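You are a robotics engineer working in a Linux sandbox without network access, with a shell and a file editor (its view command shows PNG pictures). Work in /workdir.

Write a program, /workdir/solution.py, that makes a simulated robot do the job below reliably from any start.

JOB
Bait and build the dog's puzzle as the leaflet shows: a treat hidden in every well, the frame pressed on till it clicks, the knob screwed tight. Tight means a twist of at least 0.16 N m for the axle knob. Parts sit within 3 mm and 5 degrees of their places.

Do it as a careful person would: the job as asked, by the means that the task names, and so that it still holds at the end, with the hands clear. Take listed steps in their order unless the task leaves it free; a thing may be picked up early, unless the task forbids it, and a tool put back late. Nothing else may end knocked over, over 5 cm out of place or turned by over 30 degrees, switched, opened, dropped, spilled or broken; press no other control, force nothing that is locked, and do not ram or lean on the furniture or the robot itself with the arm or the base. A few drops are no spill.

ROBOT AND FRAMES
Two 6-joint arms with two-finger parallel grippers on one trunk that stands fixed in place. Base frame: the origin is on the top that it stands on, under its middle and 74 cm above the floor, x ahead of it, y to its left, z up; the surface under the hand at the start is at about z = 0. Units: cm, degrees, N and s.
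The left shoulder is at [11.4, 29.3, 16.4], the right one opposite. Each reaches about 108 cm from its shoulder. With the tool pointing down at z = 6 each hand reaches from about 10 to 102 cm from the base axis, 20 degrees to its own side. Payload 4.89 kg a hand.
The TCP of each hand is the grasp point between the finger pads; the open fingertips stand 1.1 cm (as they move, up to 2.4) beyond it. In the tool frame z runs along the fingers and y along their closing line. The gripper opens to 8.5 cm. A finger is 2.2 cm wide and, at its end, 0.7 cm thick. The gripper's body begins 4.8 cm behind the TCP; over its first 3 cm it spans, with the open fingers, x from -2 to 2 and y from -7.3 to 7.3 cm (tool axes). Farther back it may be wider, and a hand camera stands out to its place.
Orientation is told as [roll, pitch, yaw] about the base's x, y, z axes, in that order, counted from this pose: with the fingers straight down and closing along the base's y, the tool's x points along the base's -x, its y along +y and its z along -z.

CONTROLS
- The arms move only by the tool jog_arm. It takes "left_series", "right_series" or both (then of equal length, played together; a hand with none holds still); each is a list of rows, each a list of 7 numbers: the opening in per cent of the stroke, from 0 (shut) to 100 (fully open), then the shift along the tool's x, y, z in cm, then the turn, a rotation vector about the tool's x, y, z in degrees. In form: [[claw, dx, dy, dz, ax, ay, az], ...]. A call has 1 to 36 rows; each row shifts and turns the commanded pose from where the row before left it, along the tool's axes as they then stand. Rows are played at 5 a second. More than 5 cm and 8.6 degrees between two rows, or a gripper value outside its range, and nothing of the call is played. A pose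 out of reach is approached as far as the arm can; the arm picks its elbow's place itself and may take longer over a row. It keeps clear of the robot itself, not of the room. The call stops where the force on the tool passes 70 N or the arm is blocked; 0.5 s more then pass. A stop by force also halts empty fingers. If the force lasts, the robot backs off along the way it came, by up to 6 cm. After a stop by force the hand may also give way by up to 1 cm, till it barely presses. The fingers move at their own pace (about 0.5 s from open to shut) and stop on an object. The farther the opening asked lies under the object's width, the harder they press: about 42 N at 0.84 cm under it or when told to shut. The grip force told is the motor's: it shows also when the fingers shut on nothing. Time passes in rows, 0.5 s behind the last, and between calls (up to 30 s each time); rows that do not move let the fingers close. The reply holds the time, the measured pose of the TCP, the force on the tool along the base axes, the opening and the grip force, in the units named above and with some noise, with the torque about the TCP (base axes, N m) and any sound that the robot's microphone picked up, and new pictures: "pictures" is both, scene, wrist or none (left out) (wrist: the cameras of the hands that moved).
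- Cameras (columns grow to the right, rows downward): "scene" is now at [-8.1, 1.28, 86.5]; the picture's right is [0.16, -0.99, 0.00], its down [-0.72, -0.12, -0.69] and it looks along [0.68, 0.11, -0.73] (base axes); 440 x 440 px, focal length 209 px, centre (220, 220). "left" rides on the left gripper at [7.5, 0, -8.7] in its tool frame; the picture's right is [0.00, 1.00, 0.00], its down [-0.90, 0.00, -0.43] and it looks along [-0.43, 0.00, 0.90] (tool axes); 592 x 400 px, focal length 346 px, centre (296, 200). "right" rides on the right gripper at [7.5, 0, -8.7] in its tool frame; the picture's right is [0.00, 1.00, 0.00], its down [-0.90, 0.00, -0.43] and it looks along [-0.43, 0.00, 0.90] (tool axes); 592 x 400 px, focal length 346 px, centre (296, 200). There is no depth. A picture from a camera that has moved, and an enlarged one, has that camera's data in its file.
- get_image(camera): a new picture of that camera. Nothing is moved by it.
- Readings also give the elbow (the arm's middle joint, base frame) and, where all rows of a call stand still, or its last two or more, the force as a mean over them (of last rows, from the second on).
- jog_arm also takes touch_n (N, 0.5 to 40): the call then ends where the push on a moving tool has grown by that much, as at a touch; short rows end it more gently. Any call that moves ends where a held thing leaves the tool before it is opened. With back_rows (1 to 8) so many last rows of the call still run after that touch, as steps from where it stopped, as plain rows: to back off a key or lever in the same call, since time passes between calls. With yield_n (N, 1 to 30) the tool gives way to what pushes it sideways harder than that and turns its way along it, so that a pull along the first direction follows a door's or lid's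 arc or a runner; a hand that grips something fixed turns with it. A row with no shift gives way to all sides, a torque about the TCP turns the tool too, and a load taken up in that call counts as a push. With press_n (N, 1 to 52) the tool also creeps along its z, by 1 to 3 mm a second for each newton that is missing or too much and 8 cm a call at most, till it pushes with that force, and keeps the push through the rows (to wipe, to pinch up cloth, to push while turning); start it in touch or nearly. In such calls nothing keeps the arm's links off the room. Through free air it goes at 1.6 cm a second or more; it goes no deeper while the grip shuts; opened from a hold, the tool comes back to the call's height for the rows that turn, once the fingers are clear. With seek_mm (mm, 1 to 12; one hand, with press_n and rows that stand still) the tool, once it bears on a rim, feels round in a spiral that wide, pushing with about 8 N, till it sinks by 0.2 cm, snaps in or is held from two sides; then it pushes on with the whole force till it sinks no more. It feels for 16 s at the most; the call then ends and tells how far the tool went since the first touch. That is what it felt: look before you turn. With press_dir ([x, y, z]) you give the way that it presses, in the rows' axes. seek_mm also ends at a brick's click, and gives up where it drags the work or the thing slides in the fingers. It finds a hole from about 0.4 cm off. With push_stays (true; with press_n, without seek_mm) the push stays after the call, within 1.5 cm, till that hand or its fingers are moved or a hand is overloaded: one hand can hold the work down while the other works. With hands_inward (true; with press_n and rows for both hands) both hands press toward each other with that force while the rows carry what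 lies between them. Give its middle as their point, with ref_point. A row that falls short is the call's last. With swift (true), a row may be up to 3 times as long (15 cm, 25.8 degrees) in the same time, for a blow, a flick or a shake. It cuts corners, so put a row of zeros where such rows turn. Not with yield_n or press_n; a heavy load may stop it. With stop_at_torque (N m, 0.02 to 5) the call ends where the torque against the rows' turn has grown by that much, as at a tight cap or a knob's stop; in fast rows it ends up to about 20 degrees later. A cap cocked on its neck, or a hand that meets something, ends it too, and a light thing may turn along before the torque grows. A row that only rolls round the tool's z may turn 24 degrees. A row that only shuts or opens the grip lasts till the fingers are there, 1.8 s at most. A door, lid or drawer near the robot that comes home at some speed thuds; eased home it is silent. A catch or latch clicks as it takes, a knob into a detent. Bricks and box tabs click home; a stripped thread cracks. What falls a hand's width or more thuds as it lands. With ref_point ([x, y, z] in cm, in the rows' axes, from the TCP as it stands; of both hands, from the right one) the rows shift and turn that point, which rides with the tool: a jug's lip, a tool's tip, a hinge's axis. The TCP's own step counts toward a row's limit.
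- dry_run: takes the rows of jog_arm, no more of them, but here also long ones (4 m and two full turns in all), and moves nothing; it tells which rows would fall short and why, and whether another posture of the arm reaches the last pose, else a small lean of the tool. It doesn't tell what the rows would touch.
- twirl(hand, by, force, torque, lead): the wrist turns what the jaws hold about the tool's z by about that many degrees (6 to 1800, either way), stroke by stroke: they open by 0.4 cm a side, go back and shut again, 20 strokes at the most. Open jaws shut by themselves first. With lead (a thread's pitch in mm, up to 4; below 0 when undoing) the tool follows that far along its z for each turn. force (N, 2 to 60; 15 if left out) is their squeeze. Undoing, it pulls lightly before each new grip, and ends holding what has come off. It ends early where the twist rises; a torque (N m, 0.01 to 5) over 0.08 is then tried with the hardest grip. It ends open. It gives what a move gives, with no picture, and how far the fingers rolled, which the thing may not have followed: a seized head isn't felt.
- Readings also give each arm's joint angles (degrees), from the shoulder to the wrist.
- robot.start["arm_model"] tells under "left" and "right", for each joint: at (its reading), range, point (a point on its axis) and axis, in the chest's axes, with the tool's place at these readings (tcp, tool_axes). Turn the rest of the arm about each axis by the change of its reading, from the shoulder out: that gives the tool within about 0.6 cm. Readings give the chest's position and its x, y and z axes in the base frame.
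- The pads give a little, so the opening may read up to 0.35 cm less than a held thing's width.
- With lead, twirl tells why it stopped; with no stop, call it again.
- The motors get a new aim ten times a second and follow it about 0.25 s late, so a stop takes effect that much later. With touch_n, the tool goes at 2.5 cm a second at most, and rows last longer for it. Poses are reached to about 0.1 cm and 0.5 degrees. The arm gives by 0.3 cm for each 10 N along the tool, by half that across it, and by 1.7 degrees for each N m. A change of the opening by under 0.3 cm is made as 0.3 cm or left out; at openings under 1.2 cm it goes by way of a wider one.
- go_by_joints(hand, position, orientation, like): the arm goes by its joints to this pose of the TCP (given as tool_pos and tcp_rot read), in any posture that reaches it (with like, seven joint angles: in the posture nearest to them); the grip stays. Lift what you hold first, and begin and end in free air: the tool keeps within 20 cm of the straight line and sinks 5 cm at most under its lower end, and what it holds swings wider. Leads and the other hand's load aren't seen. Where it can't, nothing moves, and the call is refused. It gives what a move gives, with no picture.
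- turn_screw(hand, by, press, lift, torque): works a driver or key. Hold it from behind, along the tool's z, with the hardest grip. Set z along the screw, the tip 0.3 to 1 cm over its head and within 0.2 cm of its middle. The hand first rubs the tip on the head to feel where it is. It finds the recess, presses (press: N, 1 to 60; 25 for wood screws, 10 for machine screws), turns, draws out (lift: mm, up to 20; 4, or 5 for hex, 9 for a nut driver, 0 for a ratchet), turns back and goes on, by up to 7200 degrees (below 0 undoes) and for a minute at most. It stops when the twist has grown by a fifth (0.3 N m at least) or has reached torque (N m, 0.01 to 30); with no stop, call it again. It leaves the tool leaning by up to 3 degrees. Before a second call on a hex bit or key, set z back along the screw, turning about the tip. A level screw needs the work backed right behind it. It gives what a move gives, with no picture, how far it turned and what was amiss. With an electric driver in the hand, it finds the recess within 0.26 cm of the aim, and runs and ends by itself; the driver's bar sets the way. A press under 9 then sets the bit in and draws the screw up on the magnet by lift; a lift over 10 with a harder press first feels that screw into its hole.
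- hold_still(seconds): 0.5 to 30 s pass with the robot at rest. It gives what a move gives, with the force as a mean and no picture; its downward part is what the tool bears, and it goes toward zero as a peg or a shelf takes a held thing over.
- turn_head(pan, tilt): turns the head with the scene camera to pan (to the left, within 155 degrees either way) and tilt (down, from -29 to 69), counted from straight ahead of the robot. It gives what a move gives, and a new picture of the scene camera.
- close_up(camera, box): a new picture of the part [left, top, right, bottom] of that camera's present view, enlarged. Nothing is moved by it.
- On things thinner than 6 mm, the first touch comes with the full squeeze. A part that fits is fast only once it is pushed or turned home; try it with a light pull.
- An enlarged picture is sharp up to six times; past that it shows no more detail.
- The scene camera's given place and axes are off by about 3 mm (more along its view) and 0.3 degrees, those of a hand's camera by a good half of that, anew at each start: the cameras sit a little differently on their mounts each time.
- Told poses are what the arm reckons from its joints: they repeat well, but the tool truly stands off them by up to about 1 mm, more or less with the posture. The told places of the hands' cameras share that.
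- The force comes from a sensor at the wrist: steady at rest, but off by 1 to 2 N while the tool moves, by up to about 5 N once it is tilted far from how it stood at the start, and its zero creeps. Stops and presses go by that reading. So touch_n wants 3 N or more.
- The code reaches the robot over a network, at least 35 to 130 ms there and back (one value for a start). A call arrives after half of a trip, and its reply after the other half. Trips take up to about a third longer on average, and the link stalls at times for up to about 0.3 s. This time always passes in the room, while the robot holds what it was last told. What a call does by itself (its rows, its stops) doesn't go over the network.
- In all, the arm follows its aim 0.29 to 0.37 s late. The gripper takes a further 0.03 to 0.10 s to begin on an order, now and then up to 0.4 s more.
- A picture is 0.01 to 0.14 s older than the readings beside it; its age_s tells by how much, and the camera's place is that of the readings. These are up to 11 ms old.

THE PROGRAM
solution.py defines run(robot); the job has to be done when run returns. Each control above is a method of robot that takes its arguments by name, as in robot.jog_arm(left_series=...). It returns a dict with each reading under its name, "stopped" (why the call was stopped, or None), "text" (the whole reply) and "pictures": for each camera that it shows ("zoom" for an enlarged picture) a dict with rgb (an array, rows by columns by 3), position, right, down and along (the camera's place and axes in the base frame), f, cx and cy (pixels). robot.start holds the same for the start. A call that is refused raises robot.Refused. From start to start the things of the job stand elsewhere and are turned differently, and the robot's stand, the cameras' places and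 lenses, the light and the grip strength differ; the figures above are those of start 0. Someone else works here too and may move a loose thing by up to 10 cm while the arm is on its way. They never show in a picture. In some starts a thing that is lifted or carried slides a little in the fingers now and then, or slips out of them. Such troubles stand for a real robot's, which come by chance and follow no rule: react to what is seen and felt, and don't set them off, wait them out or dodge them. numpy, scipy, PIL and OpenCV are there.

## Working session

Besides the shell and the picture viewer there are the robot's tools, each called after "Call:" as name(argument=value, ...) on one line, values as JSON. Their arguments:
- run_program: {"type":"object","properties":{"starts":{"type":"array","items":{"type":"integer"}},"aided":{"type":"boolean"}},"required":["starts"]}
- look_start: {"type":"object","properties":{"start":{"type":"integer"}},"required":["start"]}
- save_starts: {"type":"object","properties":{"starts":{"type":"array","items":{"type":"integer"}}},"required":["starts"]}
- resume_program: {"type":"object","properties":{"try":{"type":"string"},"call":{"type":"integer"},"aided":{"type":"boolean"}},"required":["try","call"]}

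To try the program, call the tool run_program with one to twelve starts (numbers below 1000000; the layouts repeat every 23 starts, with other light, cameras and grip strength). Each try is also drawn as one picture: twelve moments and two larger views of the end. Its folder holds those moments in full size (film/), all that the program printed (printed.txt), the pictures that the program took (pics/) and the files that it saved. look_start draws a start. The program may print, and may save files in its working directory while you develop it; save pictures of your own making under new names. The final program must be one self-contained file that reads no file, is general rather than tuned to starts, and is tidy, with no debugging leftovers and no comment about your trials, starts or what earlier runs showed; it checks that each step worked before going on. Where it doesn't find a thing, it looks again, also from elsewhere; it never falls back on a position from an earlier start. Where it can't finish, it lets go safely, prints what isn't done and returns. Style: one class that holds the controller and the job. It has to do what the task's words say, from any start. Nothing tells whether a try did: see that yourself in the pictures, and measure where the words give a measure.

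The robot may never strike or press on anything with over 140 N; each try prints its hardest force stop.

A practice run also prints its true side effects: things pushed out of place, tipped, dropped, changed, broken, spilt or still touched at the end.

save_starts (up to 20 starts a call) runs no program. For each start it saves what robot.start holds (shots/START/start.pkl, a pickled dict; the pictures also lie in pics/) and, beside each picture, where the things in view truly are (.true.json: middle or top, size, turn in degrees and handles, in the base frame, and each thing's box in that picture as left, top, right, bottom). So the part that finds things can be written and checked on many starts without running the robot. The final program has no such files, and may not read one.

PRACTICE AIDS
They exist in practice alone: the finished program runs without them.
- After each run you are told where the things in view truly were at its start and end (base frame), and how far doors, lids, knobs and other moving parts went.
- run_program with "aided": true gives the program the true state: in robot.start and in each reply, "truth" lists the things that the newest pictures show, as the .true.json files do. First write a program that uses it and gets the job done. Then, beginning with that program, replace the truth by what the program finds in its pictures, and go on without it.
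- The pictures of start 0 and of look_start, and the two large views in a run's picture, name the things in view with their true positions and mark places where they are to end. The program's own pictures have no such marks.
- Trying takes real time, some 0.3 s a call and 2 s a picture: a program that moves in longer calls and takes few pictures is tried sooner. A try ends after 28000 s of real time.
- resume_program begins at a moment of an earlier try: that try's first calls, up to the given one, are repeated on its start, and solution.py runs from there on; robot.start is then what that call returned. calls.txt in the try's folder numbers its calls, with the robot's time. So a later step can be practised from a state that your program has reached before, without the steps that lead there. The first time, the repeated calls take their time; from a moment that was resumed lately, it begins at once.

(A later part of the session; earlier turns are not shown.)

```bash
cd /workdir && ls && wc -l src/*.py
```

```text
base_x.py
cal.pkl
dbg.py
dbgf.py
e1.py
e2.py
e3.py
e4.py
e5.py
e6.py
easels.pkl
ed.py
exp.py
fall.py
grid.py
keep
lg.sh
lib.py
meas.py
mk.py
mkfall.py
mont.py
ov.py
ov2.py
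p1.py
p2.py
p3.py
p4.py
p5.py
pics
runs
shots
sm.sh
solution.py
src
src_022
start0
t1.py
t10.py
t11.py
t12.py
t13.py
t14.py
t15.py
t16.py
t17.py
t18.py
t19.py
t2.py
t20.py
t21.py
t22.py
t23.py
t24.py
t25.py
t26.py
t27.py
t28.py
t29.py
t3.py
t30.py
t4.py
t5.py
t6.py
t7.py
t8.py
t9.py
tr.py
  259 src/a_head.py
  153 src/b_motion.py
  261 src/c_vision.py
  319 src/d_find.py
  178 src/e_plan.py
  378 src/f_job.py
 1548 total
Run 022 (27,44,49,51,52,55) debug build: all 6 OK, no side effects (took 4.3 h on the clock). Untested layouts w/ current code: 2,7,8,11,12,15,16,18,22
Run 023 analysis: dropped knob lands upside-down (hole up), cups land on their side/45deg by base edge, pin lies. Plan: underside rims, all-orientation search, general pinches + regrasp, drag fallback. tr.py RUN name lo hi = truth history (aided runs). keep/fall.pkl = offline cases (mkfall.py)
```

```bash
cd /workdir && cat src/a_head.py src/b_motion.py
```

```text
"""Baits and builds the dog's puzzle in the order of its leaflet.

Lengths are in cm, angles in degrees, poses are 4 x 4 matrices in the robot's base frame.
Every part is found by its colour, measured by fitting its outline to pictures, and
measured again in the hand and in its place.
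"""
from collections import namedtuple
from itertools import product, takewhile
from operator import attrgetter

import cv2
import numpy as np
from scipy.optimize import least_squares
from scipy.spatial import ConvexHull, KDTree
from scipy.spatial.transform import Rotation

UP = np.array([0.0, 0.0, 1.0])
FINGERS_DOWN = np.diag([-1.0, 1.0, -1.0, 1.0])
CORNERS = np.array(list(product((-1, 1), repeat=3)))
LATTICE = np.array(list(product(np.linspace(-1, 1, 9), (-1, 0, 1), np.linspace(-1, 1, 9))))


def shift(x=0.0, y=0.0, z=0.0):
    pose = np.eye(4)
    pose[:3, 3] = x, y, z
    return pose


def turn(x=0.0, y=0.0, z=0.0):
    """The turn by a rotation vector."""
    pose = np.eye(4)
    pose[:3, :3] = cv2.Rodrigues(np.radians([x, y, z]))[0]
    return pose


def inverse(pose):
    return np.linalg.inv(pose)


def carry(pose, points):
    return np.asarray(points, float) @ pose[:3, :3].T + pose[:3, 3]


def turned_about(pose, point, rotation):
    return shift(*point) @ turn(*rotation) @ shift(*-np.asarray(point)) @ pose


def rotation_of(pose):
    return Rotation.from_matrix(pose[:3, :3]).as_rotvec(degrees=True)


def swing(start, end):
    """The rotation vector of the shortest turn from one direction to another."""
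    axis = np.cross(start, end)
    size = np.linalg.norm(axis)
    return np.degrees(np.arctan2(size, np.dot(start, end))) * axis / max(size, 1e-12)


def angle_between(one, other):
    return np.linalg.norm(swing(one, other))


def tilt_of(pose):
    return np.degrees(np.arccos(np.clip(pose[2, 2], -1, 1)))


def yaw_of(pose):
    return np.degrees(np.arctan2(pose[1, 0] - pose[0, 1], pose[0, 0] + pose[1, 1]))


def wrap(angle, period=360.0):
    return (angle + period / 2) % period - period / 2


def apart(one, other):
    """The level distance between two poses."""
    return np.linalg.norm(one[:2, 3] - other[:2, 3])


def same_part(one, other, within=1.5):
    return one.kind == other.kind and apart(one.pose, other.pose) < within


def same_grip(one, other):
    change = inverse(one) @ other
    return np.linalg.norm(change[:3, 3]) < 1.5 and np.abs(np.diag(change)).min() > 0.92


def circle(radius, z, x=0.0, y=0.0, count=32):
    angles = np.linspace(0, 2 * np.pi, count, endpoint=False)
    return np.c_[x + radius * np.cos(angles), y + radius * np.sin(angles), np.full(count, z)]


def oblong(half_x, half_y, radius, z):
    points = carry(turn(z=0.1), circle(radius, z))
    points[:, :2] += np.sign(points[:, :2]) * [half_x - radius, half_y - radius]
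    return points


def lobes(radius, z):
    return circle(radius * (1 + 0.045 * np.cos(np.arange(64) * np.pi / 4)), z, count=64)


def lathe(*profile, section=circle):
    return np.vstack([section(radius, z) for radius, z in profile])


def prism(outline, height):
    return np.vstack([outline, outline + height * UP])


def swivel(z):
    points = np.vstack([circle(1.62, z, x=-3.48), circle(2.42, z, x=3.28)])
    return points[ConvexHull(points[:, :2]).vertices]


def height_of(kind):
    return PIECES[kind][0][:, 2].max()


def flipped(kind):
    """The pose of a part that is turned upside down in its own place."""
    return shift(z=height_of(kind)) @ turn(x=180)


def skin(corners):
    """Points all over the convex hull of the corners."""
    faces = corners[ConvexHull(corners).simplices]
    points = np.linspace(faces, np.roll(faces, 1, axis=1), 32).reshape(-1, 3)
    return points[np.unique(np.round(points / 0.3), axis=0, return_index=True)[1]]


# Places on the puzzle's base, from the middle of its top face.
AXLE, PIN_HOLE, SWIVEL_WELL = (-5.18, -8.96), (-1.7, -8.96), (1.6, -9.0)
SLIDER_WELLS = [(-5.0, 0.0), (5.0, 0.0)]
CONE_WELLS = [(5.8, 8.2), (0.0, 10.8), (-5.8, 8.2)]
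WELL_FLOOR, RAIL_HEIGHT, AXLE_HEIGHT = -1.4, 0.8, 7.2
MAT_TOP, BASE_TOP = 1.0, 3.2
MAT_HALF, BASE_HALF = (17.0, 43.0), (9.5, 14.5)
TABLE = np.array([(x, y, -MAT_TOP) for x in (-38, 21) for y in (-60, 60)])
IRONING_BOARD_Y, IRONING_BOARD_TOP = -56.0, 15.0
EASEL_HALF, EASEL_HEIGHT, EASEL_LEAN, EASEL_DEPTH = 21.0, 26.3, 14.8, 18.3
EASEL_CLEAR_X = 28.5    # with its foot this far straight ahead, both shoulders swing past it

# A shape is made of convex pieces, listed from the top down, and of rims: sharp edges that
# show from above. Its origin is the middle of its underside.
PIECES = {
    "treat": [lathe((1.15, 0), (1.3, 0.15), (1.3, 1.05), (1.15, 1.2))],
    "slider": [lathe((0.78, 0.7), (0.78, 2.55), (0.55, 2.8)), prism(oblong(2.4, 2.2, 0.4, 0), 0.7)],
    "frame": [prism(oblong(9.0, 2.92, 0.6, 0), 0.9)],
    "cone": [lathe((1.1, 2.9), (1.1, 4.3), (0.8, 4.6)),
             lathe((2.1, 0), (2.2, 0.1), (2.2, 0.95), (2.0, 1.6), (1.1, 2.9))],
    "orange cup": [prism(swivel(0), 2.0)],
    "yellow cup": [prism(swivel(0), 2.0)],
    "lid": [prism(swivel(0), 1.0)],
    "ring": [lathe((1.34, 0), (1.4, 0.06), (1.4, 0.74), (1.34, 0.8))],
    "knob": [lathe((1.35, 0.4), (1.62, 0.6), (1.62, 1.95), (1.31, 2.2), section=lobes),
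             lathe((1.1, 0), (1.1, 0.4))],
    "pin": [lathe((0.9, 6.0), (0.9, 7.9), (0.6, 8.2)), lathe((0.25, 0), (0.4, 0.25), (0.4, 6.0))],
    "holder": [lathe((1.4, 0), (1.4, 2.2))],
    "axle": [lathe((0.6, 0), (0.6, 5.8), (0.4, AXLE_HEIGHT))],
    "rail": [prism(oblong(9.0, 2.9, 0.5, 0), RAIL_HEIGHT)],
    "base": [prism(oblong(*BASE_HALF, 2.3, -2.2), 2.2)],
    "mat": [oblong(16.55, 42.55, 0.2, 0)],
    "easel": [np.array([(x, y, z) for x, z in ((0, 0.4), (-EASEL_LEAN, EASEL_HEIGHT))
                        for y in (-EASEL_HALF, EASEL_HALF)]),
              np.array([(x, y, 0.2) for x in (-1, -EASEL_DEPTH)
                        for y in (-EASEL_HALF, EASEL_HALF)])],
}
# What a part hides in a picture: of the frame, only its bars.
MASKS = dict(PIECES, frame=[(x, y, 0.45) + CORNERS * (*half, 0.45) for side in (-1, 1)
                            for x, y, half in ((8 * side, 0, (1, 2.9)), (0, 2.3 * side, (9, 0.6)))])
CUP_RIMS = [circle(0.63, 2, x=-3.48), circle(0.44, 2), circle(1.63, 2, x=3.28), swivel(2)]
RIMS = {
    "treat": [circle(1.3, 1.05)],
    "slider": [circle(0.55, 2.8), oblong(2.4, 2.2, 0.4, 0.7)],
    "frame": [oblong(6.97, 1.67, 0.5, 0.9), circle(0.34, 0.9, x=8.3), circle(0.34, 0.9, x=-8.3),
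              oblong(9.0, 2.92, 0.6, 0.9)],
    "cone": [circle(0.8, 4.6), circle(1.1, 4.3)],
    "orange cup": CUP_RIMS,
    "yellow cup": CUP_RIMS,
    "lid": [circle(0.63, 1, x=-3.48), circle(0.44, 1), swivel(1)],
    "ring": [circle(0.64, 0.7), circle(1.4, 0.74)],
    "knob": [lobes(1.31, 2.2), lobes(1.62, 1.95)],
    "pin": [circle(0.6, 8.2)],
    "base": ([circle(1.63, 0, *well) for well in SLIDER_WELLS + [SWIVEL_WELL]]
             + [circle(2.26, 0, *well) for well in CONE_WELLS] + [circle(0.42, 0, *PIN_HOLE)]),
}
TWO_SIDED = {"ring", "treat", "lid", "frame"}
UNDERSIDE_RIMS = {
    "slider": [oblong(2.4, 2.2, 0.4, 0)],
    "cone": [circle(1.7, 0), circle(2.1, 0)],
    "knob": [circle(0.42, 0.1), circle(0.52, 0), circle(1.1, 0), lobes(1.62, 0.6)],
    **{cup: [rim - UP for rim in RIMS["lid"]] for cup in ("orange cup", "yellow cup")},
    **{kind: [carry(flipped(kind), rim) for rim in RIMS[kind]] for kind in TWO_SIDED},
}
SKINS = {kind: np.vstack([skin(piece) for piece in pieces])
         for kind, pieces in PIECES.items() if kind not in ("base", "mat", "easel")}
SKINS.update({kind: SKINS[kind][(np.abs(SKINS[kind][:, :2]) > window).any(1)]
              for kind, window in (("rail", (7.5, 2.2)), ("frame", (7.0, 1.7)))})
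SKINS["easel"] = np.array(
    [(-0.4 - EASEL_LEAN * up, y, EASEL_HEIGHT * up)
     for up in np.linspace(0, 1, 21) for y in np.linspace(-EASEL_HALF, EASEL_HALF, 29)]
    + [(-EASEL_DEPTH + 3.3 * up, y, 25 * up)
       for up in np.linspace(0, 1, 21) for y in (-12.6, 12.6)])

# count: how many there are; symmetry: the least turn that leaves it alike; level: the height of
# what shows most from above. The fingers take it at `grip` (x, and the height of their tips),
# where it is `width` across, closing along its y or turned from that by steps of `grip_step`.
Kind = namedtuple("Kind", "count symmetry level width grip grip_step")
ROUND = 15
KINDS = {
    "cone": Kind(3, ROUND, 1.3, 2.2, (0, 2.9), ROUND),
    "slider": Kind(2, 180, 0.6, 1.6, (0, 1.1), 90),
    "frame": Kind(1, 180, 0.6, 5.8, (0, 0.18), 180),
    "lid": Kind(1, 360, 0.6, 4.05, (-1, 0.2), 180),
    "yellow cup": Kind(1, 360, 1.2, 4.05, (-1, 0.4), 180),
    "orange cup": Kind(1, 360, 1.2, 4.05, (-1, 0.4), 180),
    "pin": Kind(1, ROUND, 7.1, 1.8, (0, 6.2), ROUND),
    "treat": Kind(8, ROUND, 0.7, 2.6, (0, 0.35), ROUND),
    "ring": Kind(1, ROUND, 0.6, 2.8, (0, 0.18), ROUND),
    "knob": Kind(1, 45, 1.6, 3.25, (0, 0.45), 45),
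}
PLAIN = {"ring", "knob"}
SWIVELS = {"orange cup", "yellow cup", "lid"}
STUBBY = {"ring", "treat", "knob"}
Part = namedtuple("Part", "kind pose score", defaults=[1.0])
Load = namedtuple("Load", "kind in_hand")
SCORE = attrgetter("score")
# How far a guessed pose may be off, as three shifts and three turns: standing flat, or anyhow.
FLAT, ANYHOW = (1, 1, 0.03, 0.1, 0.1, 20), (1, 1, 1, 20, 20, 20)
# How a part may be tilted: fairly upright, on its side, or upside down.
TILTS = ((0, 13, 35, 55), (90,), (130, 155, 180))

SIDE = {"left": 1, "right": -1}
PARKED = {"left": shift(30, 27.5, 36) @ FINGERS_DOWN, "right": shift(36, -32, 34) @ FINGERS_DOWN}
# Places over the mat, for the left hand, from which the table is looked over.
SURVEY, SECOND_SURVEY = ((-12, 30), (-2, 12)), ((6, 34), (-16, 20))
FULL_OPENING, FIRM_SQUEEZE = 8.5, 1.0
GENTLE_FORCE, LEAST_FORCE = 1.75, 0.45
# The knuckles, the gripper's body and the camera in the tool's frame: (middle, half size).
HAND_BOXES = [((0, 0, -7.2), (2, 6.2, 2.4)), ((0, 0, -18.2), (4, 4, 10.4)),
              ((7, 0, -10.4), (3.5, 2.8, 3))]
PIN_AT_REST = 85.0      # its tilt when it lies on its head's rim and its tip
TIGHTENING_TWIST, THREAD_LEAD = 0.24, 1.25
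ATTEMPTS = 12


class Unfinished(Exception):
    """A step of the job can't be done."""


class Setback(Unfinished):
    """An attempt has failed, and another one may do better."""


class PuzzleBuilder:
    """Moves the arms, reads the pictures and builds the puzzle."""

    def __init__(self, robot):
        self.robot = robot
        self.now = dict(robot.start)
        self.opening = {hand: FULL_OPENING for hand in SIDE}
        self.mount = {camera: np.eye(4) for camera in ("scene", *SIDE)}
        self.grey = {camera: np.log([101.0, 99.0, 96.0]) for camera in self.mount}
        self.wide = {camera: self.develop(robot.start["pictures"][camera], camera)
                     for camera in self.mount}
        self.hand = "right"
        self.at_rest = True
        self.sounds = ""
        self.base = self.mat = self.easel = self.easel_home = self.holder = None
        self.load = None        # the part in the fingers
        self.stray = None       # where a part was lost, or was left badly seated
        self.fallen = set()     # the kinds of which a part has gone astray
        self.loose = []         # the parts that lie about
        self.mistaken = []      # spots that turned out to be no part
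        self.tried = []         # the parts that the hand has reached for
        self.failed_grips = []  # the poses in which it has come back empty
        self.placed = [Part("axle", shift(*AXLE)), Part("rail", shift())]

    # ------------------------------------------------------------------ motion

    def call(self, control, **arguments):
        reply = getattr(self.robot, control)(**arguments)
        self.now.update(reply)
        self.at_rest = control == "hold_still"
        self.sounds += str(reply.get("heard", ""))
        return reply

    def rest(self):
        if not self.at_rest:
            self.call("hold_still", seconds=0.5)

    def reading(self, name):
        return np.array(self.now[f"{self.hand}_{name}"])

    def tool(self, hand=None):
        hand = hand or self.hand
        pose = shift(*self.now[hand + "_tool_pos"])
        pose[:3, :3] = Rotation.from_euler("xyz", self.now[hand + "_tcp_rot"], True).as_matrix()
        return pose @ FINGERS_DOWN

    def heading(self, pose):
        """The direction in which the arm points when its tool has this pose."""
        side = SIDE[self.hand]
        x, y = carry(pose, -24.2 * UP)[:2] - [6, 42 * side]
        return np.degrees(np.arctan2(y, x) + side * np.arcsin(13.4 / max(np.hypot(x, y), 13.4)))

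    def stance(self, pose):
        """The tool's place, lean and yaw; the yaw is counted as the wrist has to turn."""
        heading = self.heading(pose)
        return np.r_[pose[:3, 3], swing(UP, -pose[:3, 2])[:2],
                     heading + wrap(yaw_of(pose @ FINGERS_DOWN) - heading)]

    def path(self, start, goal, stride, bend=8):
        first, last = self.stance(start), self.stance(goal)
        count = max(np.linalg.norm((last - first)[:3]) / stride,
                    np.linalg.norm((last - first)[3:]) / bend)
        return [shift(*at[:3]) @ turn(*at[3:5]) @ turn(z=at[5]) @ FINGERS_DOWN
                for at in np.linspace(first, last, int(count) + 2)]

    def series(self, steps):
        claw = 100 * float(np.clip(self.opening[self.hand] / FULL_OPENING, 0, 1))
        return {self.hand + "_series":
                [[claw, *step[:3, 3].tolist(), *rotation_of(step).tolist()] for step in steps]}

    def jog(self, steps, **options):
        reply = self.call("jog_arm", **self.series(steps), **options)
        if self.load and not self.holding():
            raise Setback(f"the {self.load.kind} has slipped from the fingers")
        return reply

    @staticmethod
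    def strides(poses):
        return [inverse(one) @ other for one, other in zip(poses, poses[1:])]

    def short_of_easel(self, poses):
        """The poses of a path up to where the arm would meet the easel."""
        if self.easel is None:
            return poses
        least = min(self.arm_gap(poses[0], self.easel) - 0.02, -0.2)
        return list(takewhile(lambda pose: self.arm_gap(pose, self.easel) > least, poses))

    def reaches(self, *goals):
        """Whether the arm can take up these poses, one after the other."""
        poses = [self.tool()]
        for goal in goals:
            poses += self.path(poses[-1], goal, 40, 40)[1:]
        if len(self.short_of_easel(poses)) < len(poses):
            return False
        return "fall short" not in self.robot.dry_run(**self.series(self.strides(poses)))["text"]

    def move(self, goal, stride=4.0, **options):
        """Moves the tool straight to the goal; tells whether it got there."""
        steps = self.strides(self.short_of_easel(self.path(self.tool(), goal, stride)))
        for first in range(0, len(steps), 36):
            if self.jog(steps[first:first + 36], **options)["stopped"]:
                break
        miss = inverse(goal) @ self.tool()
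        return np.linalg.norm(miss[:3, 3]) < 0.8 and np.linalg.norm(rotation_of(miss)) < 3

    def settle(self, goal):
        """Comes to the goal repeatedly by the same run-up, which takes out the motors' play."""
        away = inverse(goal) @ shift(0.4, 0.4, 0.7) @ turned_about(goal, goal[:3, 3], [1.5] * 3)
        self.move(goal)
        for _ in range(4):
            miss = inverse(self.tool()) @ goal
            if np.linalg.norm(miss[:2, 3]) < 0.02 and np.abs(rotation_of(miss)).max() < 0.13:
                break
            self.jog([miss @ away, np.eye(4), np.eye(4), inverse(away), np.eye(4)])

    def rise(self, height, stride=2.0):
        self.move(shift(z=height) @ self.tool(), stride)

    def sink_to(self, height):
        """Feels its way down, giving way to the sides; tells whether it got to the height."""
        before = np.inf
        while self.tool()[2, 3] < before - 0.15:
            before = self.tool()[2, 3]
            self.move(shift(z=height - before) @ self.tool(), 0.2, touch_n=6, yield_n=2)
            if self.tool()[2, 3] < height + 0.3:
                return True
        return False

    def set_opening(self, width):
        self.opening[self.hand] = width
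        self.jog([np.eye(4)] * 2)

    def travel(self, goal):
        """Goes up, across and down to the goal, as low as the things in between allow."""
        start, things = self.tool(), self.obstacles()
        width = max(self.reading("width"), self.opening[self.hand])

        def clear(one, other):
            return all(min(self.gaps(pose, width, things)) > 0.8
                       for pose in self.path(one, other, 1.5))

        for level in max(start[2, 3], goal[2, 3]) + np.arange(16):
            up, across = (shift(z=level - pose[2, 3]) @ pose for pose in (start, goal))
            if clear(up, across):
                break
        legs = [up] * int(level > start[2, 3]) + [across] + [goal] * int(level > goal[2, 3])
        for leg, after in zip(legs, legs[1:] + [None]):
            if not self.move(leg) and (after is None or not clear(self.tool(), after)):
                raise Setback("the arm was stopped on its way")

    def use(self, hand):
        """Parks the working hand if the other one is wanted."""
        if hand != self.hand:
            self.travel(PARKED[self.hand])
            self.hand = hand
```

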